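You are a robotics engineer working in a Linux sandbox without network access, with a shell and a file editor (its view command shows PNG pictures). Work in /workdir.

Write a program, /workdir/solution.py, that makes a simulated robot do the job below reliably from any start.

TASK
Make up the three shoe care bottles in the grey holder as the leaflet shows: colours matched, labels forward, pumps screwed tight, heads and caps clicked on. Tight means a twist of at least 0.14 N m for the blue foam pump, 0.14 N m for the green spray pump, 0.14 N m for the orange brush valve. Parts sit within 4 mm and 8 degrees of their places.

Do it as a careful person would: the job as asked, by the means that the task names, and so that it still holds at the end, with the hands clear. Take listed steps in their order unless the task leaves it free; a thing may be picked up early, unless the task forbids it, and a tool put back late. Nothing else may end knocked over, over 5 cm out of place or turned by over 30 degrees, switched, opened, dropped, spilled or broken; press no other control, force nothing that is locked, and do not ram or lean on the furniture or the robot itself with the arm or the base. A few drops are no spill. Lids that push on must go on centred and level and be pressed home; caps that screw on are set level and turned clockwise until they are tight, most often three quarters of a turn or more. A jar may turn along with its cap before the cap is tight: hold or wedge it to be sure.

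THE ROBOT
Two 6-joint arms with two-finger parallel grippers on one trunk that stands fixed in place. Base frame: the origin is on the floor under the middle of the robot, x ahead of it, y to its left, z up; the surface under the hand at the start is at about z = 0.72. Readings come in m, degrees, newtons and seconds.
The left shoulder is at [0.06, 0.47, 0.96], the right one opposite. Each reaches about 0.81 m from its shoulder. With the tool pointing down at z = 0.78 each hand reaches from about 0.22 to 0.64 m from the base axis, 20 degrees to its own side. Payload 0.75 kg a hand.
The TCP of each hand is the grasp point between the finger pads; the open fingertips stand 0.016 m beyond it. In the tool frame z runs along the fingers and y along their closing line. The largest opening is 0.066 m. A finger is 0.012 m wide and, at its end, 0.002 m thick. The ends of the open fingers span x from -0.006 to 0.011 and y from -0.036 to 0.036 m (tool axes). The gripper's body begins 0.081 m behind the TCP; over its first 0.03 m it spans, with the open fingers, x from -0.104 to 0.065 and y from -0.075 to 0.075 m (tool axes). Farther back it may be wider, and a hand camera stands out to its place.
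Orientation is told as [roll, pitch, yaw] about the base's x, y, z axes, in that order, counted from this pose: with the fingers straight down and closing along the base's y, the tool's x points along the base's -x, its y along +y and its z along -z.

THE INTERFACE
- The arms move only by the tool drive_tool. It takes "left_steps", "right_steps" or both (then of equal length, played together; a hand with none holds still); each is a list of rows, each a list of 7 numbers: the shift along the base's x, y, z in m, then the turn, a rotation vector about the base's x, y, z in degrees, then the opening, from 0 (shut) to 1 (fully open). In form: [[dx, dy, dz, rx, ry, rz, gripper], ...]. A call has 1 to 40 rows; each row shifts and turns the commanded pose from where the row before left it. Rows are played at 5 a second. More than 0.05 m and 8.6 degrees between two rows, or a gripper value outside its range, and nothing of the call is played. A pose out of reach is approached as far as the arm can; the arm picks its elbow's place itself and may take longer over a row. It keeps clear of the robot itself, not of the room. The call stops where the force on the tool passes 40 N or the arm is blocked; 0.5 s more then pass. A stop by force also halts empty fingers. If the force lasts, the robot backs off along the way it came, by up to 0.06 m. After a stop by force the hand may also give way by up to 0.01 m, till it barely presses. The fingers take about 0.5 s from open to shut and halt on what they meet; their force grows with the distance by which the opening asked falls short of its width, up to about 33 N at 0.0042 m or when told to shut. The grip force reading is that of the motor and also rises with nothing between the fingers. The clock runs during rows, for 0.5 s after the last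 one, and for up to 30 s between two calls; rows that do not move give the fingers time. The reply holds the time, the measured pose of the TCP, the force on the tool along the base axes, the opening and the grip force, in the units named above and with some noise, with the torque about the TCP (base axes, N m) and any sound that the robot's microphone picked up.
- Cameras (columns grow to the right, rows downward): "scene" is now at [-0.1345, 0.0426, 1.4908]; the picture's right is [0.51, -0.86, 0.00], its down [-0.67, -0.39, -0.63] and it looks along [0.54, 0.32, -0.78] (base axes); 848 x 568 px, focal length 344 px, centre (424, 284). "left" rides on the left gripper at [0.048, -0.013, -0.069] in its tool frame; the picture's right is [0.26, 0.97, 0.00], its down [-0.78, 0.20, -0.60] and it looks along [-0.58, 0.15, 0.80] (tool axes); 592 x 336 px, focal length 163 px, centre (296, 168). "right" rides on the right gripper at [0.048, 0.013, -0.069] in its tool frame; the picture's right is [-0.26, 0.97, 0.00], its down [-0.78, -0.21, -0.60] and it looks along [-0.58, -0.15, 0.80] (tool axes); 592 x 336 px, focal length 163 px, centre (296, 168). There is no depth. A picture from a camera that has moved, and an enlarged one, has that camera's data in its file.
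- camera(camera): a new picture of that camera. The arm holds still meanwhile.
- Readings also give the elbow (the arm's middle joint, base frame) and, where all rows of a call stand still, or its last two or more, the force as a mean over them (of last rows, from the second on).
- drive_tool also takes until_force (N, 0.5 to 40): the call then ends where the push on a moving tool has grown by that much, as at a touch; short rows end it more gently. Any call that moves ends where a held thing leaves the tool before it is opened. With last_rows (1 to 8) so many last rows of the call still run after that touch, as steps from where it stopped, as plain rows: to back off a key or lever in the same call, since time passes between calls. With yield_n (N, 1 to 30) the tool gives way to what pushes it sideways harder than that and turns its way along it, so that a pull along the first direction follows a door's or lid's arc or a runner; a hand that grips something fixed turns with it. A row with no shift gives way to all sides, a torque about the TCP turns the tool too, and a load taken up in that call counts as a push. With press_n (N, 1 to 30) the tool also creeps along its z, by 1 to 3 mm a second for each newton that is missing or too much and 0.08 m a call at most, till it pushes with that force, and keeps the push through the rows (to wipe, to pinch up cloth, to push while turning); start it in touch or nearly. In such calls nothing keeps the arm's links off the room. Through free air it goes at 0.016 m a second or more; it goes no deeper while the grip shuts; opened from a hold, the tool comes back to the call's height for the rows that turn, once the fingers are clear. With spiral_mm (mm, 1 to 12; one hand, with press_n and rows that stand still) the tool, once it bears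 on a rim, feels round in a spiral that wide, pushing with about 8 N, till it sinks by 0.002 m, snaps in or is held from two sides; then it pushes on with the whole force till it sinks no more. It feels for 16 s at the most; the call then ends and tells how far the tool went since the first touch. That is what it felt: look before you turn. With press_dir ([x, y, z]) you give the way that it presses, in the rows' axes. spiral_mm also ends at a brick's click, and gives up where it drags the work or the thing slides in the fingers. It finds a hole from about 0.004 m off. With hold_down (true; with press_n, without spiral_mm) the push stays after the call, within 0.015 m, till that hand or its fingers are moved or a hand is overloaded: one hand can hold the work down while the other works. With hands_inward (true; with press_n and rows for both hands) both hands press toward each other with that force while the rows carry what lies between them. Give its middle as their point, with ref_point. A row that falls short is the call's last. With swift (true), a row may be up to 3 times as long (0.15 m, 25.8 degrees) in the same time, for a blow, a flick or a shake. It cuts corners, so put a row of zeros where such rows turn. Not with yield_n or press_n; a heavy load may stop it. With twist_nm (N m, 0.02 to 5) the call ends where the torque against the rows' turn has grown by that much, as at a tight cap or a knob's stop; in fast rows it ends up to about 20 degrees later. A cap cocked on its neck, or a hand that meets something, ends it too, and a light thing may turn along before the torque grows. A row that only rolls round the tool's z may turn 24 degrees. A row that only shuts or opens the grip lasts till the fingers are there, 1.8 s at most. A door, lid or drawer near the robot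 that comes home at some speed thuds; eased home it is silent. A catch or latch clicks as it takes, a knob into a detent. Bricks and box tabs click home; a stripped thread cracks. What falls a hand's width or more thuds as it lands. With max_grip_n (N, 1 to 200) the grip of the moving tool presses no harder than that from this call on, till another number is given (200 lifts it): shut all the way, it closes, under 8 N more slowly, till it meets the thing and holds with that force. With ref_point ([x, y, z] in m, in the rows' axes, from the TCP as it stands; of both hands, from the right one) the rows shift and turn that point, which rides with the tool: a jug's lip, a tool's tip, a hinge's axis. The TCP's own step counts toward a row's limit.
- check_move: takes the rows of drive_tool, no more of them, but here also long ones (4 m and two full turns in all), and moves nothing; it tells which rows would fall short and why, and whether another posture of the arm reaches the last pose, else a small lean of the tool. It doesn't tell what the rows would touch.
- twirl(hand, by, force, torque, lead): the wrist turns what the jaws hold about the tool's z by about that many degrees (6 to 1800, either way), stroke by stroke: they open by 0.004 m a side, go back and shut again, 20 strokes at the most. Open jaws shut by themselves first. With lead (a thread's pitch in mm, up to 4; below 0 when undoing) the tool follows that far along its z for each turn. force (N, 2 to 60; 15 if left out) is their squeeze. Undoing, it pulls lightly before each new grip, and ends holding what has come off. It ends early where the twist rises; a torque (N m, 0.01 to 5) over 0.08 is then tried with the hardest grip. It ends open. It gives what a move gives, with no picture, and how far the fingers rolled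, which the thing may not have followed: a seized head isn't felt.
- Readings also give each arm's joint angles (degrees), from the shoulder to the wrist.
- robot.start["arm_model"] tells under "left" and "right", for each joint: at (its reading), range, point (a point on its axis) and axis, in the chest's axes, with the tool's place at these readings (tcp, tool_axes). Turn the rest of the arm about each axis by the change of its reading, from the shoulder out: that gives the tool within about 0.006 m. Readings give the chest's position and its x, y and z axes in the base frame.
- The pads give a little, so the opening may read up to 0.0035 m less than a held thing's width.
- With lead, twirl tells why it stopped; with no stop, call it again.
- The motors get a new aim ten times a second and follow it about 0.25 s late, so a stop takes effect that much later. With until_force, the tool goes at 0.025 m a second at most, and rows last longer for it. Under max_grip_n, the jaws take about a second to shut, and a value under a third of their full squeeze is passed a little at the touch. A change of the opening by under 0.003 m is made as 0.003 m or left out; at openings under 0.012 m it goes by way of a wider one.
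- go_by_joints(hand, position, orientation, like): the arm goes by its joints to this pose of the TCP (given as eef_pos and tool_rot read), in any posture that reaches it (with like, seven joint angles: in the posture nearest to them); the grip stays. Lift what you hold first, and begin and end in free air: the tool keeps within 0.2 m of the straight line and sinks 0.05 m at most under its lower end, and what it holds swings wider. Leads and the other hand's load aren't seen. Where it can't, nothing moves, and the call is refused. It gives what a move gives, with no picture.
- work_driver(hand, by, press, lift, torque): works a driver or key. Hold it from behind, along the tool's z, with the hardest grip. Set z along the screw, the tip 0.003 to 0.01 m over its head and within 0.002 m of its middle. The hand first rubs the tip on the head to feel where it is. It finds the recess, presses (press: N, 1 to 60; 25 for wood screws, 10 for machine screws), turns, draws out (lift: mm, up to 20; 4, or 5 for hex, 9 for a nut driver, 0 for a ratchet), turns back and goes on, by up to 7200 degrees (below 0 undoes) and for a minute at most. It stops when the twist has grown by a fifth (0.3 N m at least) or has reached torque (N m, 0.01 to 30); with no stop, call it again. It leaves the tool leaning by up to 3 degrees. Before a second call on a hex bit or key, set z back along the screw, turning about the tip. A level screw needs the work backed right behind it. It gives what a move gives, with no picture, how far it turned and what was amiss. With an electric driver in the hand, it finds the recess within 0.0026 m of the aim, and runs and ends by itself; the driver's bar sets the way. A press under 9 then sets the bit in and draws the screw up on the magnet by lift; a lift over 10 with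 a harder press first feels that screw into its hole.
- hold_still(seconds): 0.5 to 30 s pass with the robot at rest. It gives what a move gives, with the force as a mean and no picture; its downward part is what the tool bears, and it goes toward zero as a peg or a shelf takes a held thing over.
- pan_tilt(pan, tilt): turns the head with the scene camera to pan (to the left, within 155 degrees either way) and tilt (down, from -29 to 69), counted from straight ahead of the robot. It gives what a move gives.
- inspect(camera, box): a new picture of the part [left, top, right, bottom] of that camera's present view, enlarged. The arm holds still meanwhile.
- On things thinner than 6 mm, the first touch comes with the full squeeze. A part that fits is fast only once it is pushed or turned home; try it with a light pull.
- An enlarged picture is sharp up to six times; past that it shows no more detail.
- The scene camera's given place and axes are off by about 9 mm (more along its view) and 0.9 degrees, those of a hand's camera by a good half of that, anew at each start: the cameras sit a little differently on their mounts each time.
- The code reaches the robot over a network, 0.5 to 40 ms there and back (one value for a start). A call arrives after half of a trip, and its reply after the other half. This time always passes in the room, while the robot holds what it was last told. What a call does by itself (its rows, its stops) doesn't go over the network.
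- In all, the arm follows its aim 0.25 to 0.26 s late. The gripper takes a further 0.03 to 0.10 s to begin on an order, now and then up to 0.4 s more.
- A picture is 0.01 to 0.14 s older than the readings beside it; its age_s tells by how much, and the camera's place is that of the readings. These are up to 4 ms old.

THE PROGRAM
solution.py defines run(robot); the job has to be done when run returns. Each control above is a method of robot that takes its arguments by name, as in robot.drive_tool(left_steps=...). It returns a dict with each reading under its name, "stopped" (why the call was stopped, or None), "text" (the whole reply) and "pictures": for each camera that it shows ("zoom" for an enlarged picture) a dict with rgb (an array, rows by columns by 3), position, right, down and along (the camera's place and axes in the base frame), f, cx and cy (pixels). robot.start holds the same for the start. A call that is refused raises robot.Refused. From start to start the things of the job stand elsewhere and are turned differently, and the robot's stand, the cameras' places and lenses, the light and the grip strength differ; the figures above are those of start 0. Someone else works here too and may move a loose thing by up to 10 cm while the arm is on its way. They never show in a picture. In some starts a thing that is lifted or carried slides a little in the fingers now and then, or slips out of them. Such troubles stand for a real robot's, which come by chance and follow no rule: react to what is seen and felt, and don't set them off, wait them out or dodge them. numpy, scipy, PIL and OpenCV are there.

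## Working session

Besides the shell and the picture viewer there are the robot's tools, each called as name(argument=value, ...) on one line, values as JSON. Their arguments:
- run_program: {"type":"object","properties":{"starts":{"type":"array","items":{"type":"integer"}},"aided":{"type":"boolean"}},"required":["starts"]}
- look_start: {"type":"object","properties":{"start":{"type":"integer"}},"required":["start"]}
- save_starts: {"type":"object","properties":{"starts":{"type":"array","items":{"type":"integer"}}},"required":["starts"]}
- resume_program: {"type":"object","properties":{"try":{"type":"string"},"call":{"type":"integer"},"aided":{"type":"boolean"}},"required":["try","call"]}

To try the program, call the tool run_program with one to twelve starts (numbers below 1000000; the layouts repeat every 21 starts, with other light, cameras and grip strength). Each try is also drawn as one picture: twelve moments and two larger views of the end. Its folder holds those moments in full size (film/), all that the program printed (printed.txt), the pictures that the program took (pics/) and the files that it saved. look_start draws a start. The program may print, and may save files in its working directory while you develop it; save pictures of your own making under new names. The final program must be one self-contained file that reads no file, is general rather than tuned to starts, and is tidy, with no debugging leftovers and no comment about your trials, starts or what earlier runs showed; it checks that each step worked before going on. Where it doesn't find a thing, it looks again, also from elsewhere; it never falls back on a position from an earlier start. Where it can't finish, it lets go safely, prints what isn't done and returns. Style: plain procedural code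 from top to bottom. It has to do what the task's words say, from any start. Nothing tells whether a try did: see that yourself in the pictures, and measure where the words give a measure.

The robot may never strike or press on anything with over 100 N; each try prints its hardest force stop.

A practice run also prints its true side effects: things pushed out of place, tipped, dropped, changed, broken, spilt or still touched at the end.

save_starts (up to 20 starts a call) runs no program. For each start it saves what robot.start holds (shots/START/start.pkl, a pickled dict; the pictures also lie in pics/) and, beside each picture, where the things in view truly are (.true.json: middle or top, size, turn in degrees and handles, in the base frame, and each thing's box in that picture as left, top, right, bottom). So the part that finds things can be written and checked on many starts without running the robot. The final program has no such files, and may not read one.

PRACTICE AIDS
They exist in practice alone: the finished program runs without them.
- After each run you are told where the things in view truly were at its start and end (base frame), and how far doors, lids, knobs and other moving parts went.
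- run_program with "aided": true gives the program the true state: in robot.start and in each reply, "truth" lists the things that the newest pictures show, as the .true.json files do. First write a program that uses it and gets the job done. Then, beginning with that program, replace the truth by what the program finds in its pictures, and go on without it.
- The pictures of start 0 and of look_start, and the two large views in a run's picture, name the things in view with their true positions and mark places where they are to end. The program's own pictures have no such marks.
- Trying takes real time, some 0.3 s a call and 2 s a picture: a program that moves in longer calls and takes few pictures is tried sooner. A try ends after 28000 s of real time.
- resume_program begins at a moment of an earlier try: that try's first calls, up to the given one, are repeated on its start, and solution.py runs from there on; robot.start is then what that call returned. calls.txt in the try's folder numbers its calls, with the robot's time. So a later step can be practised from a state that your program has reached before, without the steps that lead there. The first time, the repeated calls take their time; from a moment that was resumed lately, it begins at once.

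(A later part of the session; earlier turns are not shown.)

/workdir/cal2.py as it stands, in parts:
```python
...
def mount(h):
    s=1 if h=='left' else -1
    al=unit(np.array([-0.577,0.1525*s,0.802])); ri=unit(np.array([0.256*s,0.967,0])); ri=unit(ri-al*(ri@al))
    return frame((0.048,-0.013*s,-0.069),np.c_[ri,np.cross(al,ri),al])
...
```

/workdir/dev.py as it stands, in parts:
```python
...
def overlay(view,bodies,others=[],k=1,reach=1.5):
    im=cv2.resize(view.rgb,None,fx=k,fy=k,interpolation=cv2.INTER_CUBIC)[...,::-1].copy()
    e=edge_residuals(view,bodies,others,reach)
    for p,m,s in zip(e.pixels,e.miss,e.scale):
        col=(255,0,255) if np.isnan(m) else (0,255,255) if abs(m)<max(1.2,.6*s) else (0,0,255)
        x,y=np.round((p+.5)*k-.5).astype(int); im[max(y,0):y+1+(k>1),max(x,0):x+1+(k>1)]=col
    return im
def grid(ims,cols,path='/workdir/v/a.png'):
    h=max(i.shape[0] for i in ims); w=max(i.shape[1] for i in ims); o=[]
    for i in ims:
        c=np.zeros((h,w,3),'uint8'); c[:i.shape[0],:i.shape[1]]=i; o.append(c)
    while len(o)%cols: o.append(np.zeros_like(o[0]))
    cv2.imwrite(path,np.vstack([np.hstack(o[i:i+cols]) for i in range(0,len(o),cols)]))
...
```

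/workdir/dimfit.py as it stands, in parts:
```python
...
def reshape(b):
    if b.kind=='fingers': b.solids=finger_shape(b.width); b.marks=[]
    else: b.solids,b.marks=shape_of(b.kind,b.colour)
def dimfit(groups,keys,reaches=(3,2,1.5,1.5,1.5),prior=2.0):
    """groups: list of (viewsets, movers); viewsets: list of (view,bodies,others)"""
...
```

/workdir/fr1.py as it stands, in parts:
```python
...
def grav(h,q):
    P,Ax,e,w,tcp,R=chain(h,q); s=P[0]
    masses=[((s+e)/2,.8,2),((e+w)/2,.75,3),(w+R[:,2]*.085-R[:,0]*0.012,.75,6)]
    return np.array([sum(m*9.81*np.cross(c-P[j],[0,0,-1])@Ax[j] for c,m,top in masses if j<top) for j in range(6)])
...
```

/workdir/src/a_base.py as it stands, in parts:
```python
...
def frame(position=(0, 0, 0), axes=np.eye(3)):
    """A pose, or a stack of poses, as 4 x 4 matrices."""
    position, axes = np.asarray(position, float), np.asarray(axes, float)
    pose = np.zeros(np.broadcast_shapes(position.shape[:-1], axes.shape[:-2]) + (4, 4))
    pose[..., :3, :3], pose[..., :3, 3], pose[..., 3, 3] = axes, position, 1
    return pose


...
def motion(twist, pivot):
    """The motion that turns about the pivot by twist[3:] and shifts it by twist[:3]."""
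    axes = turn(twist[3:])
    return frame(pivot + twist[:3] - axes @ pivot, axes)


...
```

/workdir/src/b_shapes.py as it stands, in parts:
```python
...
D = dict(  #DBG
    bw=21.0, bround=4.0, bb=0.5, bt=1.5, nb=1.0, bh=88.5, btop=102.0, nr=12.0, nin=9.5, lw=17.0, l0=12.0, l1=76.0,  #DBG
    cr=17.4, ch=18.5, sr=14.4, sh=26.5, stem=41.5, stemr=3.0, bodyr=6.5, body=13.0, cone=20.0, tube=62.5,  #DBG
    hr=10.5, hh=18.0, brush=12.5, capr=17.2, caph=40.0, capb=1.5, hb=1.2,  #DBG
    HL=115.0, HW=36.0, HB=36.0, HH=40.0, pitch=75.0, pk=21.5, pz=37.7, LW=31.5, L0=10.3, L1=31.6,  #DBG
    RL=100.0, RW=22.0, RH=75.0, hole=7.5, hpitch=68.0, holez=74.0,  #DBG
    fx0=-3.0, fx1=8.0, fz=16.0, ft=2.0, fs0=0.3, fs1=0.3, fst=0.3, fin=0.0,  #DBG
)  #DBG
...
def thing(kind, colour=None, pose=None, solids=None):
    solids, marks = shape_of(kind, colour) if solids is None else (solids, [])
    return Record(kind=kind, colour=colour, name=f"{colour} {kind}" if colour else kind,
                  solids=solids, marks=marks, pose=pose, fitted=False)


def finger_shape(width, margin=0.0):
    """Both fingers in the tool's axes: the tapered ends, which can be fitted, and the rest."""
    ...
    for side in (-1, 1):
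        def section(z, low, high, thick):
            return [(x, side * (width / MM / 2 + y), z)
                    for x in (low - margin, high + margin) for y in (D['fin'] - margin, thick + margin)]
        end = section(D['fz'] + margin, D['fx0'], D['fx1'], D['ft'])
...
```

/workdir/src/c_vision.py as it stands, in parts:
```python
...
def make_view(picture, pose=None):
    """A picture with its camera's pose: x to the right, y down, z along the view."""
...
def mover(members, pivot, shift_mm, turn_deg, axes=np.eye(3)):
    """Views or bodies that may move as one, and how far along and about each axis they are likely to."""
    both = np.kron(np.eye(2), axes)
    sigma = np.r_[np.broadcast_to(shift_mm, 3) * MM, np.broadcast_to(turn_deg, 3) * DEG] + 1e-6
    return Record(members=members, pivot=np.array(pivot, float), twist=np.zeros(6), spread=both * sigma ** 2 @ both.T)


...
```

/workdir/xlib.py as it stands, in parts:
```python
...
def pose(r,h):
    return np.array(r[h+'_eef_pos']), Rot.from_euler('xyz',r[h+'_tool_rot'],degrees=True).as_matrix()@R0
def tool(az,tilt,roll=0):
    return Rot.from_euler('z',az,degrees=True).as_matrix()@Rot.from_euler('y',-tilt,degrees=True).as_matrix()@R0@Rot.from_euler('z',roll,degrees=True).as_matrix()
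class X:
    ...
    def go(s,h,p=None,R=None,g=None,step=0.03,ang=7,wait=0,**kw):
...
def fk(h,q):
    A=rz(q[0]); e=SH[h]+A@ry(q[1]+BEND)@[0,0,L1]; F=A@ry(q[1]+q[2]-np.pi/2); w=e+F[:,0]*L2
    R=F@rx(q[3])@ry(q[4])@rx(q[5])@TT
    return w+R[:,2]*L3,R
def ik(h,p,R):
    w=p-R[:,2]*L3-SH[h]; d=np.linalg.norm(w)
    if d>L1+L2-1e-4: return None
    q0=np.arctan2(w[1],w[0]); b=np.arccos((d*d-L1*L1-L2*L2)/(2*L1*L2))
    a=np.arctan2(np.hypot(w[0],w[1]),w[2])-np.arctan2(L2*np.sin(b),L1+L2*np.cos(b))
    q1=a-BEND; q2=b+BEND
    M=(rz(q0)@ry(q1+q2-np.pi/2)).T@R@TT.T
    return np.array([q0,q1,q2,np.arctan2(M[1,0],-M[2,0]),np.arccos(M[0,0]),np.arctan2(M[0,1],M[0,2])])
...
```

```bash
cd /workdir && cat > fr2.py <<'E'
import pickle,numpy as np
np.set_printoptions(precision=1,suppress=True,linewidth=170)
from xlib import *
h='left'
LL=[pickle.load(open(f'runs/006_start{s}/log.pkl','rb')) for s in (1,3,22)]
for i in range(1,32):
    print(LL[0][i][0][:2],'%5.1f'%np.degrees(LL[0][i][1]-LL[0][0][1])[0],*[np.degrees(L[i][2]-L[0][2]) for L in LL], (fk(h,LL[0][i][2])[0]-fk(h,LL[0][i][1])[0])*1000, round(LL[0][i][3]-LL[0][i-1][3],2))
E
python3 fr2.py
```

```text
st   0.0 [ 0.   0.  -0.   0.   0.1 -0. ] [ 0.  -0.   0.1 -0.  -0.   0. ] [-0.   0.1  0.1  0.  -0.1 -0. ] [0.4 0.8 7.8] 1.0
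st   0.0 [0. 0. 0. 0. 0. 0.] [0. 0. 0. 0. 0. 0.] [-0.   0.   0.2  0.  -0.1 -0. ] [0.3 0.9 7.6] 0.9
st   0.2 [0.  0.1 0.3 0.3 0.1 0. ] [0.3 0.1 0.4 0.2 0.2 0.3] [ 0.5  0.2  0.3 -0.1  0.   1.1] [-0.1  0.3  7.6] 0.9
st   0.4 [0.1 0.4 0.5 0.6 0.1 0.1] [0.3 0.3 0.6 0.7 0.2 0.3] [0.5 0.3 0.8 0.3 0.1 1.2] [ 0.4 -0.7  7.4] 0.9
st   0.2 [0.1 0.4 0.5 0.4 0.2 0.1] [ 0.4  0.3  0.6  0.9  0.3 -0.1] [0.5 0.4 0.7 0.4 0.1 1.1] [-0.7  1.1  4.5] 0.9
st   0.0 [ 0.1  0.5  0.5  0.3 -0.   0.1] [ 0.4  0.4  0.6  0.7  0.1 -0.2] [ 0.5  0.3  0.8 -0.  -0.   1.2] [-0.7  3.1  2. ] 0.9
st  -0.2 [ 0.   0.4  0.5 -0.  -0.   0.1] [ 0.3  0.3  0.5  0.  -0.1 -0.4] [ 0.5  0.3  0.7 -0.2 -0.1  1.2] [-2.   3.7 -0.4] 0.9
st  -0.4 [-0.3  0.4  0.6 -0.1 -0.2 -0.2] [-0.1  0.4  0.4 -0.2 -0.6 -0.4] [ 0.4  0.3  0.5 -0.4 -0.6  1.2] [-3.   3.7 -3. ] 1.0
st  -0.6 [-0.7  0.3  0.4 -0.1 -0.5 -0.5] [-0.2  0.3  0.1 -0.1 -0.3 -0.7] [-0.1  0.1  0.4 -0.4 -0.6  0. ] [-3.1  3.6 -4. ] 0.9
st  -0.8 [-0.8 -0.1  0.4 -0.4 -0.7 -0.9] [-0.6 -0.1  0.1 -0.1 -0.7 -1.1] [-0.2  0.1  0.2 -0.5 -0.6  0.1] [-3.7  4.1 -3.9] 0.9
st  -1.0 [-1.3 -0.1  0.1 -0.4 -0.8 -1.5] [-0.9 -0.  -0.2 -0.1 -0.7 -1.5] [-0.5 -0.2 -0.1 -0.5 -1.  -0.3] [-3.6  3.  -4.6] 0.9
st  -1.2 [-1.4 -0.2 -0.1 -0.9 -1.2 -1.6] [-0.9 -0.2 -0.7 -0.5 -0.8 -1.6] [-0.6 -0.4 -0.2 -1.2 -1.1 -0.4] [-3.1  2.2 -5. ] 0.9
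st  -1.4 [-1.8 -0.3 -0.5 -0.8 -1.2 -2. ] [-1.2 -0.4 -0.8 -0.9 -1.1 -1.6] [-0.9 -0.5 -0.5 -1.2 -1.3 -0.6] [-3.4  2.1 -4.9] 0.9
st  -1.6 [-2.2 -0.7 -0.5 -0.8 -1.7 -2.3] [-1.4 -0.7 -1.  -0.9 -1.2 -1.8] [-1.1 -0.7 -0.7 -1.3 -1.5 -0.7] [-3.6  1.2 -4.4] 0.9
st  -1.8 [-2.3 -0.9 -0.6 -1.4 -2.1 -2.5] [-1.3 -0.8 -1.1 -1.5 -1.4 -1.7] [-1.1 -0.8 -0.9 -2.  -1.8 -0.5] [-3.3  1.1 -4.8] 1.0
st  -2.0 [-2.3 -1.1 -0.8 -1.4 -2.2 -2.5] [-1.7 -1.3 -1.2 -1.2 -2.  -2.3] [-1.4 -1.1 -1.2 -1.8 -2.  -0.8] [-2.9  2.8 -4.8] 0.9
st  -2.0 [-2.3 -1.1 -0.8 -1.4 -2.1 -2.5] [-1.7 -1.3 -1.3 -1.2 -2.  -2.4] [-1.3 -1.1 -1.2 -2.  -1.9 -0.7] [-2.8  2.7 -4.6] 0.9
st  -2.0 [-2.3 -1.2 -0.8 -1.4 -2.2 -2.5] [-1.8 -1.3 -1.3 -1.2 -1.9 -2.4] [-1.3 -1.1 -1.2 -2.  -2.  -0.7] [-2.7  2.6 -4.3] 0.9
st  -1.7 [-2.2 -1.1 -0.9 -1.  -2.  -2.4] [-1.8 -1.3 -1.3 -1.  -1.9 -2.5] [-1.3 -1.1 -1.2 -1.9 -1.7 -0.7] [-1.9  0.8 -0.1] 0.9
st  -1.4 [-1.9 -1.1 -0.9 -1.1 -1.6 -2. ] [-1.6 -1.3 -1.2 -0.9 -1.5 -1.9] [-1.2 -1.1 -1.3 -1.6 -1.4 -0.6] [-1.9 -0.5  3.4] 0.9
st  -1.1 [-2.  -1.1 -0.8 -0.7 -1.2 -2. ] [-1.2 -0.9 -1.2 -0.7 -1.  -1.5] [-0.8 -1.  -1.  -1.4 -1.4 -0.2] [-2.3 -2.2  6.6] 0.9
st  -0.8 [-1.5 -0.9 -0.4 -0.3 -1.  -1.7] [-0.9 -0.9 -0.6 -0.4 -0.8 -1.1] [-0.4 -0.7 -0.7 -1.  -1.   0.1] [-2.2 -1.1  6.1] 0.9
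st  -0.5 [-1.2 -0.9 -0.2 -0.2 -0.5 -1.6] [-0.5 -0.4 -0.5 -0.3 -0.3 -0.7] [-0.4 -0.4 -0.4 -0.7 -0.7  0.1] [-2.5 -1.4  8. ] 1.0
st  -0.2 [-1.1 -0.2 -0.2  0.5  0.1 -1.5] [-0.3 -0.3  0.   0.2 -0.3 -0.5] [ 0.1 -0.2 -0.1 -0.5 -0.3  0.5] [-2.  -1.7  7.5] 0.9
st   0.1 [-0.3  0.1  0.2  0.5  0.  -0.2] [ 0.   0.2  0.   0.5  0.4 -0.2] [ 0.3  0.2  0.3  0.2 -0.1  0.8] [-0.2 -0.4  7.7] 0.9
st   0.4 [-0.   0.2  0.6  0.5  0.4  0.1] [0.3 0.2 0.7 0.7 0.3 0.3] [0.6 0.5 0.5 0.5 0.4 1.2] [-1.6 -0.9  7.6] 0.9
st  -2.6 [-3.  -1.7 -1.3 -1.8 -2.8 -3.2] [-2.1 -1.8 -1.6 -2.2 -2.6 -2.5] [-2.  -1.6 -1.6 -2.4 -2.5 -1.3] [-3.   2.8 -5.6] 1.1
st  -2.6 [-3.1 -1.7 -1.4 -1.7 -2.8 -3.2] [-2.2 -1.9 -1.6 -2.2 -2.6 -2.6] [-2.  -1.6 -1.5 -2.4 -2.6 -1.3] [-2.8  2.4 -5.1] 0.9
st   0.4 [ 0.3  0.3  1.1  0.3 -0.2  0.4] [-0.   0.4  0.5  1.   0.6 -0.3] [ 0.6  0.3  0.7  0.3 -0.1  1.2] [-1.   0.2  4.9] 1.1
st   0.4 [ 0.1  0.4  1.1  0.6 -0.   0.2] [ 0.   0.4  0.5  1.   0.7 -0.3] [0.7 0.4 0.6 0.3 0.2 1.3] [-1.6  0.6  4.3] 1.0
ho   0.4 [0.1 0.4 1.2 0.6 0.  0.2] [ 0.   0.4  0.5  1.   0.7 -0.3] [0.7 0.4 0.8 0.3 0.2 1.3] [-1.9  0.8  3.8] 3.5
```

```bash
cd /workdir && cat > fr3.py <<'E'
exec(open('fr1.py').read().split("h='left'")[0])
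h='left'
for s in (1,3,22):
    L=pickle.load(open(f'runs/006_start{s}/log.pkl','rb'))
    Q=np.array([l[2] for l in L]); QC=np.array([l[1] for l in L]); G=np.array([grav(h,q) for q in Q])
    def cmd(p,i):
        P,R=fk(h,QC[i]); return ik(h,P+p[:3]/1000,R@Rot.from_rotvec(np.radians(p[3:6])).as_matrix())
    def res(p):
        out=[]
        for i in range(1,len(L)):
            c=cmd(p,i)+np.radians(p[12:18]*G[i]); d=np.radians(np.abs(p[6:12])+p[18:24]*np.abs(G[i]))
            q=np.clip(Q[i-1],c-d,c+d); P,R=fk(h,q); P2,R2=fk(h,Q[i])
            out.append(np.r_[(P-P2)*1000,np.degrees(Rot.from_matrix(R@R2.T).as_rotvec())*3])
        return np.concatenate(out+[p[12:]*[9,1,1,3,3,9,9,3,9,9,9,9]])
    o=least_squares(res,np.r_[0,0,8,1,-.8,0,.2,.5,.5,.1,.1,.2,np.zeros(12)],loss='soft_l1'); p=o.x
    r=o.fun[:-12].reshape(-1,6)/[1,1,1,3,3,3]
    print(s,'off',p[:6],'fric',p[6:12],'sag',p[12:18],'loadfric',p[18:],'res',r[:34].std(0),r[34:].std(0))
    if s==1:
        for i in range(34,len(r)): print(L[i+1][0],r[i],np.degrees(QC[i+1]-QC[i]).round(0))
E
python3 fr3.py
```

```text
1 off [-0.12  0.23  8.43  1.06 -0.74  0.  ] fric [0.19 0.17 0.14 0.16 0.07 0.27] sag [ 0.    0.15  0.19  0.16  0.03 -0.  ] loadfric [ 0.    0.09  0.1  -0.03  0.05  0.  ] res [0.65 0.74 0.7  0.16 0.16 0.11] [1.57 1.02 1.35 0.14 0.22 0.18]
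far [ 4.13  1.02  4.3  -0.14 -1.01  0.24] [ 25.   4.   0.   4.   3. -29.]
near [ 0.51  0.24 -0.8  -0.05 -0.03 -0.05] [-3.  3. -3. -3.  3.  3.]
near [-1.31  0.66 -1.96 -0.2  -0.    0.22] [ 3. -3.  3.  3. -3. -3.]
far [-0.52  0.23  0.27 -0.06  0.18 -0.33] [  2. -21.  20. -45.  -6.  79.]
near [ 0.4  -0.98 -0.36 -0.22 -0.12  0.02] [-3. -3.  3. -3. -3. -3.]
near [ 0.15 -0.52  0.35 -0.01  0.21  0.08] [ 3.  3. -3.  3.  3.  3.]
far [ 0.98  0.85  2.69  0.27  0.   -0.26] [-51.  36. -40.  39.   2. -14.]
near [-0.56  0.37  1.81  0.18 -0.02  0.17] [ 3.  3. -3.  3. -3.  3.]
near [0.72 1.05 1.01 0.04 0.3  0.22] [-3. -3.  3. -3.  3. -3.]
far [-0.36 -0.01 -1.17 -0.23  0.39  0.24] [ -4.  20. -33.   3.  32. -57.]
near [ 0.15 -0.1  -1.22  0.01  0.15  0.07] [-3.  3. -3.  3.  3.  3.]
near [-0.69 -0.32 -1.26 -0.02  0.17 -0.18] [ 3. -3.  3. -3. -3. -3.]
far [ 0.23 -0.51 -0.39 -0.04  0.03  0.18] [ 30. -39.  59. -35. -33. 112.]
near [-1.02  0.17  0.28 -0.03 -0.2   0.05] [-3.  3.  3. -3. -3.  3.]
near [-0.1   1.1   0.11 -0.02  0.06  0.1 ] [ 3. -3. -3.  3.  3. -3.]
far [ 1.74  0.67  0.25  0.02 -0.12  0.15] [  6.   8.  -7. -12.  -6.  -7.]
near [ 0.52  0.24  2.15 -0.02  0.09  0.08] [ 3.  3.  3. -3.  3.  3.]
near [-1.06  0.52  0.34  0.06  0.    0.07] [-3. -3. -3.  3. -3. -3.]
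far [-0.31 -0.28 -0.08 -0.35  0.32  0.18] [ -53.   33.  -44.   89.   30. -182.]
near [ 1.46 -1.9   1.35  0.09  0.14  0.03] [ 3. -3.  3. -3.  3.  3.]
near [ 2.15  0.83  0.24  0.    0.06 -0.01] [-3.  3. -3.  3. -3. -3.]
far [ 6.24 -1.05 -2.22  0.26  0.32 -0.42] [ 81. -30.  41. -81. -17. 204.]
near [ 1.72  0.08  0.13  0.01  0.04 -0.13] [ 3.  3.  3. -3. -3. -3.]
near [ 1.96 -0.45  0.15 -0.12  0.11 -0.19] [-3. -3. -3.  3.  3.  3.]
far [-0.82 -0.87 -2.18 -0.04  0.2   0.05] [-31.  14. -20.   2.  -2.  -4.]
near [-0.93 -1.08 -1.6   0.02 -0.    0.  ] [ 3.  3. -3.  3. -3.  3.]
near [-0.42 -1.42 -0.27 -0.05 -0.05 -0.04] [-3. -3.  3. -3.  3. -3.]
far [-0.29  0.67  0.14 -0.28  0.15 -0.17] [   5.  -19.   20.   35.   13. -100.]
near [-1.23  1.17 -0.63 -0.05  0.15 -0.14] [-3. -3. -3. -3.  3. -3.]
near [-0.92 -0.63 -2.79  0.15  0.04 -0.21] [ 3.  3.  3.  3. -3.  3.]
far [ 1.69 -0.07 -0.14 -0.03 -0.23 -0.01] [-27.  36. -48.  -9.   4.  25.]
near [ 0.67 -3.11 -1.52 -0.1   0.08 -0.3 ] [ 3. -3. -3.  3.  3. -3.]
near [ 3.12 -0.19  0.86 -0.07  0.18  0.09] [-3.  3.  3. -3. -3.  3.]
far [-0.49 -1.2  -0.25 -0.12  0.09  0.13] [ 13. -32.  48.  36. -27. -61.]
near [-0.48 -1.24 -0.95  0.13  0.16 -0.07] [-3. -3.  3.  3.  3. -3.]
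near [ 0.28 -0.52 -0.87  0.16 -0.03 -0.19] [ 3.  3. -3. -3. -3.  3.]
far [ 2.6  -2.5   0.75  0.14  0.02 -0.12] [ -7.  35. -51. -36.  27.  88.]
near [ 2.39 -1.17  0.07 -0.01  0.2   0.09] [-3.  3.  3. -3. -3. -3.]
near [ 1.86  0.84  0.99  0.08 -0.08 -0.43] [ 3. -3. -3.  3.  3.  3.]
far [ 2.48 -2.69 -1.98 -0.03 -0.09 -0.4 ] [ 13. -51.  69.  17. -50. -51.]
near [ 1.16 -0.24 -0.35  0.26 -0.1  -0.11] [ 3. -3. -3. -3.  3. -3.]
near [ 1.5  -0.67  0.23 -0.05 -0.19 -0.18] [-3.  3.  3.  3. -3.  3.]
3 off [-0.37 -0.89 11.01  1.1  -0.77 -0.08] fric [0.23 0.13 0.23 0.11 0.07 0.2 ] sag [ 0.    0.15  0.22  0.35 -0.18 -0.  ] loadfric [-0.    0.08  0.06  0.01  0.02  0.  ] res [0.45 0.64 0.56 0.19 0.16 0.1 ] [1.28 0.68 0.92 0.12 0.24 0.19]
22 off [-0.25 -0.56  9.07  1.07 -0.75  0.05] fric [0.19 0.14 0.19 0.11 0.09 0.32] sag [-0.    0.15  0.2   0.33 -0.09 -0.  ] loadfric [ 0.    0.09  0.09 -0.02  0.03 -0.  ] res [0.55 0.52 0.69 0.17 0.14 0.14] [1.22 0.84 1.17 0.15 0.21 0.19]
```

```bash
cd /workdir
cat > solution.py <<'E'
import sys; sys.path.insert(0,'/workdir')
from xlib import *
def run(robot):
    x=X(robot); log=[]
    for h,y in (('left',.33),('right',-.3)):
        x.go(h,[0.36,y,1.02],tool(0,0))
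    for h in ('left','right'):
        for g in (1,.6,.3):
            r=x.go(h,g=g,wait=4)
            log.append((h,r,robot.inspect(camera=h,box=[148,84,444,252])['pictures']['zoom']))
    pickle.dump(log,open('log.pkl','wb'))
E
python3 cal5.py | grep sag
```

```text
1 left sag chi 0.77 [1.19 0.6  0.48 0.11 0.27 0.09] off [-0.8  0.9  1.4  2.9  0.4 -0.9] mount [-8.2 -0.1 -1.6  0.2  0.3 -0. ] sag [-0.05 -0.56 -0.44  0.54 -0.17]
1 right sag chi 0.66 [0.61 0.51 0.72 0.11 0.11 0.04] off [ 0.3  0.1  1.8 -1.2 -0.4  1.5] mount [ 7.6 -1.   6.6 -0.1 -0.5  0.2] sag [ 0.02 -0.49 -0.23  0.04 -0.82]
3 left sag chi 0.8 [0.98 0.85 0.81 0.13 0.27 0.07] off [ 0.8  0.3  2.3 -1.   1.7  1.1] mount [-5.   2.9  0.3 -0.7  0.4  0.1] sag [-0.02 -0.79 -0.21  0.73  1.4 ]
3 right sag chi 0.73 [0.87 0.68 0.62 0.13 0.2  0.06] off [-1.1 -1.1  0.7  3.2 -0.1 -1.9] mount [ 4.5 -0.4 -0.4  0.2 -0.5 -0.2] sag [ 0.06 -0.02  0.52 -0.01 -0.59]
9 left sag chi 1.08 [1.09 1.   1.33 0.25 0.24 0.11] off [-1.1  1.5  2.2  3.9  0.6  0.8] mount [-8.7  2.9  1.8 -0.3  0.5  0.1] sag [-0.07 -0.93 -0.71  0.83  1.38]
9 right sag chi 1.0 [0.91 0.94 0.63 0.19 0.2  0.1 ] off [-0.4  0.3 -1.4  0.4  1.3 -3.5] mount [-8.6  3.2 -1.1 -0.5  0.4 -0.4] sag [-0.06  0.35  0.2   0.26 -0.71]
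22 left sag chi 0.95 [1.6  1.07 0.71 0.17 0.34 0.1 ] off [-0.7  1.   1.3  2.8  0.5 -0.2] mount [ 5.8 -3.2 -2.7 -0.  -0.   0. ] sag [-0.05 -0.55 -0.3   0.5   0.34]
22 right sag chi 0.72 [0.49 0.64 0.53 0.11 0.09 0.04] off [ 0.3  0.4  1.6 -1.3 -0.3  1. ] mount [-1.3 -4.5  5.8  0.2 -0.4  0.1] sag [ 0.   -0.49 -0.35  0.1  -0.02]
```

run_program(starts=[1,3,9,22], aided=true)

```text
start 1: the program ran to its end; ended at 13 s after 14 calls; force stops 0; side effects: none; picture: runs/007_start1/film.png
truly, at the start (base frame, m): blue bottle middle [0.312, -0.006, 0.771], turned 137.0 degrees; green bottle middle [0.328, 0.149, 0.771], turned 166.0 degrees; orange bottle middle [0.421, 0.154, 0.771], turned 18.0 degrees; blue foam pump middle [0.343, -0.189, 0.737], turned 162.0 degrees; blue foam head middle [0.393, -0.103, 0.729], turned 95.0 degrees; pale blue cap middle [0.315, -0.11, 0.74], turned -72.0 degrees; green spray pump middle [0.526, 0.023, 0.737], turned 167.0 degrees; green spray button middle [0.387, -0.047, 0.729], turned 37.0 degrees; pale green cap middle [0.444, -0.17, 0.74], turned 66.0 degrees; orange brush valve middle [0.558, -0.06, 0.74], turned -24.0 degrees; orange brush head middle [0.447, -0.329, 0.731], turned -60.0 degrees; pale orange cap middle [0.319, -0.369, 0.74], turned 140.0 degrees; neutral polish lid middle [0.57, -0.2, 0.74], turned -80.0 degrees; neutral polish tin middle [0.57, -0.2, 0.731], turned -80.0 degrees; yellow tray middle [0.405, 0.355, 0.731], turned -90.0 degrees; dryer door middle [0.53, -0.517, 0.844], turned to 0.0 degrees (shut 0.0, open 110.0)
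truly, at the end (base frame, m): blue bottle middle [0.312, -0.006, 0.771], turned 137.0 degrees; green bottle middle [0.328, 0.149, 0.771], turned 166.0 degrees; orange bottle middle [0.421, 0.154, 0.771], turned 18.0 degrees; blue foam pump middle [0.343, -0.189, 0.737], turned 162.0 degrees; blue foam head middle [0.393, -0.103, 0.729], turned 95.0 degrees; pale blue cap middle [0.315, -0.11, 0.74], turned -72.0 degrees; green spray pump middle [0.526, 0.023, 0.737], turned 167.0 degrees; green spray button middle [0.387, -0.047, 0.729], turned 37.0 degrees; pale green cap middle [0.444, -0.17, 0.74], turned 66.0 degrees; orange brush valve middle [0.558, -0.06, 0.74], turned -24.0 degrees; orange brush head middle [0.447, -0.329, 0.731], turned -60.0 degrees; pale orange cap middle [0.319, -0.369, 0.74], turned 140.0 degrees; yellow tray middle [0.405, 0.355, 0.731], turned -90.0 degrees; dryer door middle [0.53, -0.517, 0.844], turned to 0.0 degrees (shut 0.0, open 110.0); dryer dial middle [0.526, -0.6, 0.988], turned to 0.0 degrees (shut 0.0, open 180.0); neutral polish lid middle [0.57, -0.2, 0.74], turned -80.0 degrees
truly, parts that move: dryer door turns from 0 (shut) to 110 (open) degrees: 0 at the start, 0 to 0 on the way, 0 at the end; dryer dial turns from 0 (shut) to 180 (open) degrees: 0 at the start, 0 to 0 on the way, 0 at the end

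start 3: the program ran to its end; ended at 14 s after 14 calls; force stops 0; side effects: none; picture: runs/007_start3/film.png
truly, at the start (base frame, m): blue bottle middle [0.329, 0.093, 0.771], turned -70.0 degrees; green bottle middle [0.489, 0.201, 0.771], turned -158.0 degrees; orange bottle middle [0.392, 0.176, 0.771], turned -50.0 degrees; blue foam pump middle [0.371, -0.154, 0.737], turned 84.0 degrees; blue foam head middle [0.338, -0.049, 0.729], turned 111.0 degrees; pale blue cap middle [0.459, 0.084, 0.74], turned 28.0 degrees; green spray pump middle [0.431, -0.09, 0.737], turned -30.0 degrees; green spray button middle [0.329, -0.313, 0.729], turned -88.0 degrees; pale green cap middle [0.442, -0.153, 0.74], turned -62.0 degrees; orange brush valve middle [0.535, -0.162, 0.737], turned 161.0 degrees; orange brush head middle [0.39, 0.07, 0.731], turned 157.0 degrees; pale orange cap middle [0.392, -0.009, 0.74], turned 8.0 degrees; neutral polish lid middle [0.62, -0.2, 0.74], turned -80.0 degrees; yellow tray middle [0.455, 0.355, 0.731], turned -90.0 degrees; neutral polish tin middle [0.62, -0.2, 0.731], turned -80.0 degrees; dryer door middle [0.58, -0.517, 0.844], turned to 0.0 degrees (shut 0.0, open 110.0)
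truly, at the end (base frame, m): blue bottle middle [0.329, 0.093, 0.771], turned -70.0 degrees; green bottle middle [0.489, 0.201, 0.771], turned -158.0 degrees; orange bottle middle [0.392, 0.176, 0.771], turned -50.0 degrees; blue foam pump middle [0.371, -0.154, 0.737], turned 84.0 degrees; blue foam head middle [0.338, -0.049, 0.729], turned 111.0 degrees; pale blue cap middle [0.459, 0.084, 0.74], turned 28.0 degrees; green spray pump middle [0.431, -0.09, 0.737], turned -30.0 degrees; green spray button middle [0.329, -0.313, 0.729], turned -88.0 degrees; pale green cap middle [0.442, -0.153, 0.74], turned -62.0 degrees; orange brush valve middle [0.535, -0.162, 0.737], turned 161.0 degrees; orange brush head middle [0.39, 0.07, 0.731], turned 157.0 degrees; pale orange cap middle [0.392, -0.009, 0.74], turned 8.0 degrees; yellow tray middle [0.455, 0.355, 0.731], turned -90.0 degrees; dryer door middle [0.58, -0.517, 0.844], turned to 0.0 degrees (shut 0.0, open 110.0); dryer dial middle [0.576, -0.6, 0.988], turned to 0.0 degrees (shut 0.0, open 180.0); neutral polish lid middle [0.62, -0.2, 0.74], turned -80.0 degrees
truly, parts that move: dryer door turns from 0 (shut) to 110 (open) degrees: 0 at the start, 0 to 0 on the way, 0 at the end; dryer dial turns from 0 (shut) to 180 (open) degrees: 0 at the start, 0 to 0 on the way, 0 at the end

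start 9: the program ran to its end; ended at 13 s after 14 calls; force stops 0; side effects: none; picture: runs/007_start9/film.png
truly, at the start (base frame, m): blue bottle middle [0.366, 0.198, 0.771], turned 150.0 degrees; green bottle middle [0.482, 0.202, 0.771], turned -14.0 degrees; orange bottle middle [0.295, 0.154, 0.771], turned 22.0 degrees; blue foam pump middle [0.325, -0.129, 0.736], turned 101.0 degrees; blue foam head middle [0.493, -0.191, 0.729], turned -123.0 degrees; pale blue cap middle [0.394, 0.11, 0.74], turned 44.0 degrees; green spray pump middle [0.395, -0.314, 0.737], turned -35.0 degrees; green spray button middle [0.414, -0.175, 0.729], turned -32.0 degrees; pale green cap middle [0.338, -0.335, 0.74], turned 18.0 degrees; orange brush valve middle [0.343, -0.197, 0.736], turned -56.0 degrees; orange brush head middle [0.425, 0.176, 0.731], turned -179.0 degrees; pale orange cap middle [0.337, -0.05, 0.74], turned -109.0 degrees; neutral polish lid middle [0.57, -0.2, 0.74], turned -80.0 degrees; dryer door middle [0.53, -0.517, 0.844], turned to 0.0 degrees (shut 0.0, open 110.0); neutral polish tin middle [0.57, -0.2, 0.731], turned -80.0 degrees; black polish lid middle [0.66, -0.23, 0.74], turned -110.0 degrees
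truly, at the end (base frame, m): blue bottle middle [0.366, 0.198, 0.771], turned 150.0 degrees; green bottle middle [0.482, 0.202, 0.771], turned -14.0 degrees; orange bottle middle [0.295, 0.154, 0.771], turned 22.0 degrees; blue foam pump middle [0.325, -0.129, 0.736], turned 101.0 degrees; blue foam head middle [0.493, -0.191, 0.729], turned -123.0 degrees; pale blue cap middle [0.394, 0.11, 0.74], turned 44.0 degrees; green spray pump middle [0.395, -0.314, 0.737], turned -35.0 degrees; green spray button middle [0.414, -0.175, 0.729], turned -32.0 degrees; pale green cap middle [0.338, -0.335, 0.74], turned 18.0 degrees; orange brush valve middle [0.343, -0.197, 0.736], turned -56.0 degrees; orange brush head middle [0.425, 0.176, 0.731], turned -179.0 degrees; pale orange cap middle [0.337, -0.05, 0.74], turned -109.0 degrees; yellow tray middle [0.405, 0.355, 0.731], turned -90.0 degrees; dryer door middle [0.53, -0.517, 0.844], turned to 0.0 degrees (shut 0.0, open 110.0); dryer dial middle [0.526, -0.6, 0.988], turned to 0.0 degrees (shut 0.0, open 180.0); neutral polish lid middle [0.57, -0.2, 0.74], turned -80.0 degrees
truly, parts that move: dryer door turns from 0 (shut) to 110 (open) degrees: 0 at the start, 0 to 0 on the way, 0 at the end; dryer dial turns from 0 (shut) to 180 (open) degrees: 0 at the start, 0 to 0 on the way, 0 at the end

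start 22: the program ran to its end; ended at 14 s after 14 calls; force stops 0; side effects: none; picture: runs/007_start22/film.png
truly, at the start (base frame, m): blue bottle middle [0.312, -0.006, 0.771], turned 137.0 degrees; green bottle middle [0.328, 0.149, 0.771], turned 166.0 degrees; orange bottle middle [0.421, 0.154, 0.771], turned 18.0 degrees; blue foam pump middle [0.343, -0.189, 0.737], turned 162.0 degrees; blue foam head middle [0.393, -0.103, 0.729], turned 95.0 degrees; pale blue cap middle [0.315, -0.11, 0.74], turned -72.0 degrees; green spray pump middle [0.526, 0.023, 0.737], turned 167.0 degrees; green spray button middle [0.387, -0.047, 0.729], turned 37.0 degrees; pale green cap middle [0.444, -0.17, 0.74], turned 66.0 degrees; orange brush valve middle [0.558, -0.06, 0.74], turned -24.0 degrees; orange brush head middle [0.447, -0.329, 0.731], turned -60.0 degrees; pale orange cap middle [0.319, -0.369, 0.74], turned 140.0 degrees; yellow tray middle [0.405, 0.355, 0.731], turned -90.0 degrees; neutral polish lid middle [0.57, -0.2, 0.74], turned -80.0 degrees; neutral polish tin middle [0.57, -0.2, 0.731], turned -80.0 degrees; dryer door middle [0.53, -0.517, 0.844], turned to 0.0 degrees (shut 0.0, open 110.0)
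truly, at the end (base frame, m): blue bottle middle [0.312, -0.006, 0.771], turned 137.0 degrees; green bottle middle [0.328, 0.149, 0.771], turned 166.0 degrees; orange bottle middle [0.421, 0.154, 0.771], turned 18.0 degrees; blue foam pump middle [0.343, -0.189, 0.737], turned 162.0 degrees; blue foam head middle [0.393, -0.103, 0.729], turned 95.0 degrees; pale blue cap middle [0.315, -0.11, 0.74], turned -72.0 degrees; green spray pump middle [0.526, 0.023, 0.737], turned 167.0 degrees; green spray button middle [0.387, -0.047, 0.729], turned 37.0 degrees; pale green cap middle [0.444, -0.17, 0.74], turned 66.0 degrees; orange brush valve middle [0.558, -0.06, 0.74], turned -24.0 degrees; orange brush head middle [0.447, -0.329, 0.731], turned -60.0 degrees; pale orange cap middle [0.319, -0.369, 0.74], turned 140.0 degrees; yellow tray middle [0.405, 0.355, 0.731], turned -90.0 degrees; dryer door middle [0.53, -0.517, 0.844], turned to 0.0 degrees (shut 0.0, open 110.0); dryer dial middle [0.526, -0.6, 0.988], turned to 0.0 degrees (shut 0.0, open 180.0); neutral polish lid middle [0.57, -0.2, 0.74], turned -80.0 degrees
truly, parts that move: dryer door turns from 0 (shut) to 110 (open) degrees: 0 at the start, 0 to 0 on the way, 0 at the end; dryer dial turns from 0 (shut) to 180 (open) degrees: 0 at the start, 0 to 0 on the way, 0 at the end
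```

```bash
cd /workdir && cat > cal7.py <<'E'
from dimfit import *
from cal2 import mount
MT={(1,'left'):[-8.2,-0.1,-1.6,0.2,0.3,0],(1,'right'):[7.6,-1,6.6,-.1,-.5,.2],(3,'left'):[-5,2.9,.3,-.7,.4,.1],(3,'right'):[4.5,-.4,-.4,.2,-.5,-.2],(9,'left'):[-8.7,2.9,1.8,-.3,.5,.1],(9,'right'):[-8.6,3.2,-1.1,-.5,.4,-.4],(22,'left'):[5.8,-3.2,-2.7,0,0,0],(22,'right'):[-1.3,-4.5,5.8,.2,-.4,.1]}
D.update(fx0=-2.5,fx1=7.5,fs0=0.25,fs1=0.22,fst=.33)
def load():
    out=[]
    for s in (1,3,9,22):
        for h,r,pic in pickle.load(open(f'runs/007_start{s}/log.pkl','rb')):
            t=np.array(MT[s,h])*np.r_[[MM]*3,[DEG]*3]
            v=make_view(pic,motion(t,mount(h)[:3,3])@mount(h)); F=thing('fingers',pose=frame(),solids=finger_shape(r[h+'_width'])); F.width=r[h+'_width']
            out.append((s,h,v,F))
    return out
if __name__=='__main__':
    O=load(); print([o[3].width for o in O[:6]])
    grid([overlay(v,[F],k=1) for s,h,v,F in O[:3]+O[6:12]+O[18:21]],3)
E
python3 cal7.py
```

```text
[0.066, 0.0399, 0.0201, 0.066, 0.0399, 0.0201]
```

View /workdir/v/a.png

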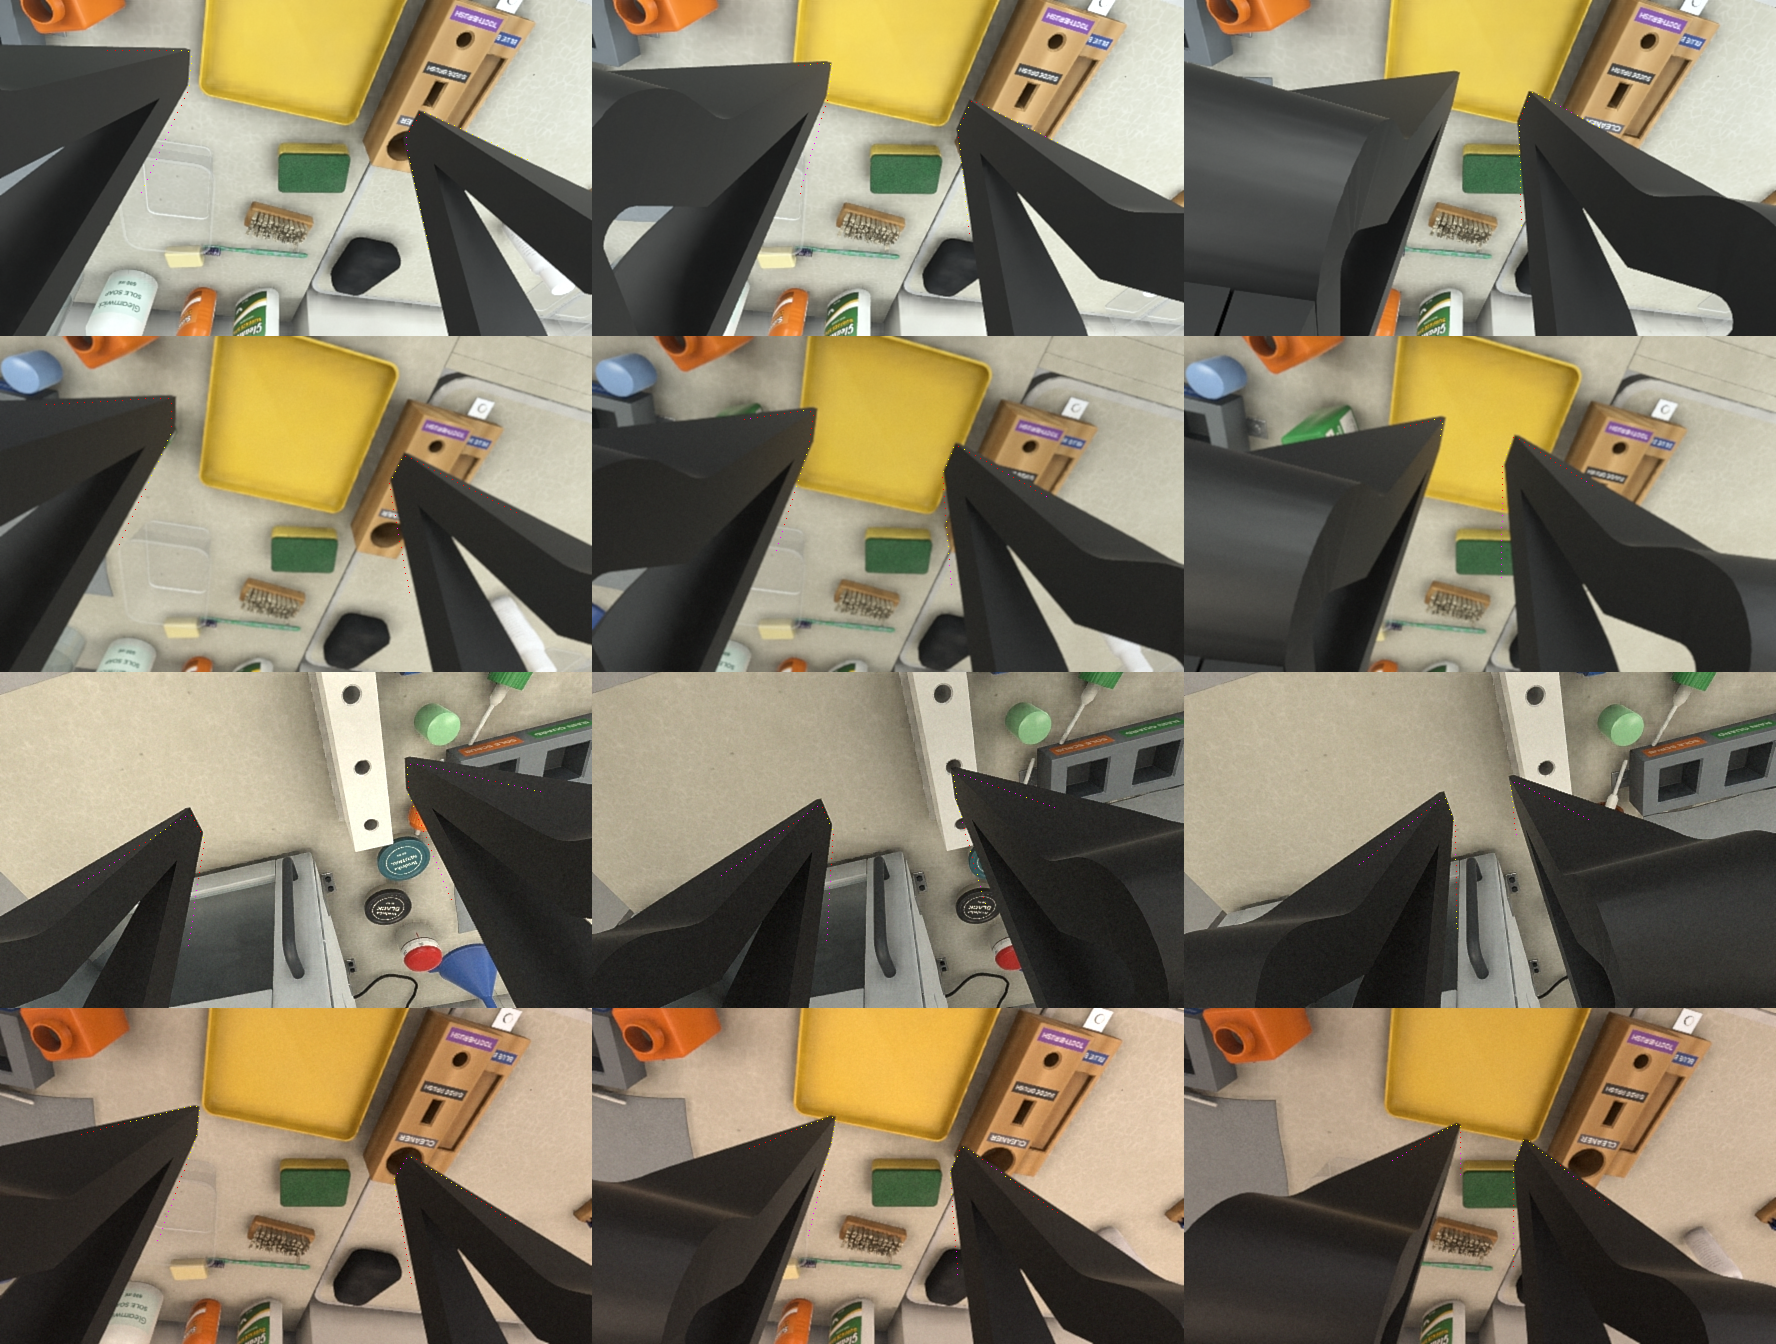

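```bash
cd /workdir && python3 - <<'E'
import re
s=open('src/b_shapes.py').read()
s=s.replace("""        def section(z, low, high, thick):
            return [(x, side * (width / MM / 2 + y), z)
                    for x in (low - margin, high + margin) for y in (D['fin'] - margin, thick + margin)]""","""        def section(z, low, high, thick):
            return [(x, side * (width / MM / 2 + y), z)
                    for x in (low - margin, high + margin) for y in (D['fin'] + (16 - z) * D['fsi'] - margin, thick + margin)]""")
s=s.replace("fin=0.0,","fin=0.0, fsi=0.0,")
open('src/b_shapes.py','w').write(s)
E
cat > cal8.py <<'E'
from cal7 import *
O=load(); G=[]
for k in range(0,len(O),3):
    vs=[o[2] for o in O[k:k+3]]
    G.append(([(o[2],[o[3]],[]) for o in O[k:k+3]],[mover(vs,vs[0].pose[:3,3],.5,.15)]))
dimfit(G,'fx0 fx1 ft fs0 fs1 fst fin fsi fz'.split(),(3,3,3,2,2,2,1.5,1.5,1,1,1,.7,.7))
for g in G: print(tw(g[1][0].twist),[round(float(fit([v],b,[],[mover([v],v.pose[:3,3],0,0)],(1,)).share[0]),2) for v,b,_ in g[0]])
grid([overlay(v,[F],k=2)[50:500,200:1000] for s,h,v,F in O[:2]+O[9:11]+O[18:20]],2)
E
python3 cal8.py
```

```text
med 3.324 step 1.48
med 0.84 step 0.75
med 0.295 step 0.16
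med 0.227 step 0.24
med 0.228 step 0.04
med 0.217 step 0.06
med 0.222 step 0.01
med 0.219 step 0.04
med 0.219 step 0.01
med 0.221 step 0.01
med 0.222 step 0.01
med 0.224 step 0.01
med 0.228 step 0.01
fx0=-1.74(0.25), fx1=8.20(0.23), ft=1.51(0.26), fs0=0.36(0.01), fs1=0.19(0.01), fst=0.46(0.01), fin=0.03(0.08), fsi=0.10(0.00), fz=16.58(0.29)
[ 0.4   0.44  0.24  0.02  0.03 -0.21] [0.95, 0.94, 0.97]
[-0.77 -0.44  0.13 -0.08 -0.02  0.22] [1.0, 0.97, 0.98]
[ 0.19 -0.56 -0.51  0.03 -0.01  0.  ] [0.94, 0.95, 0.99]
[-0.84  0.22 -0.86  0.08 -0.09 -0.15] [0.93, 0.93, 0.98]
[ 0.53  0.69  0.64  0.01  0.07 -0.14] [0.94, 0.95, 0.94]
[ 0.59 -0.1  -0.78  0.06  0.    0.02] [0.97, 0.99, 1.0]
[ 0.4  -0.09  0.6  -0.09  0.02  0.15] [0.93, 0.92, 0.96]
[-0.5  -0.56  0.53 -0.02  0.02  0.16] [0.98, 0.98, 0.99]
```

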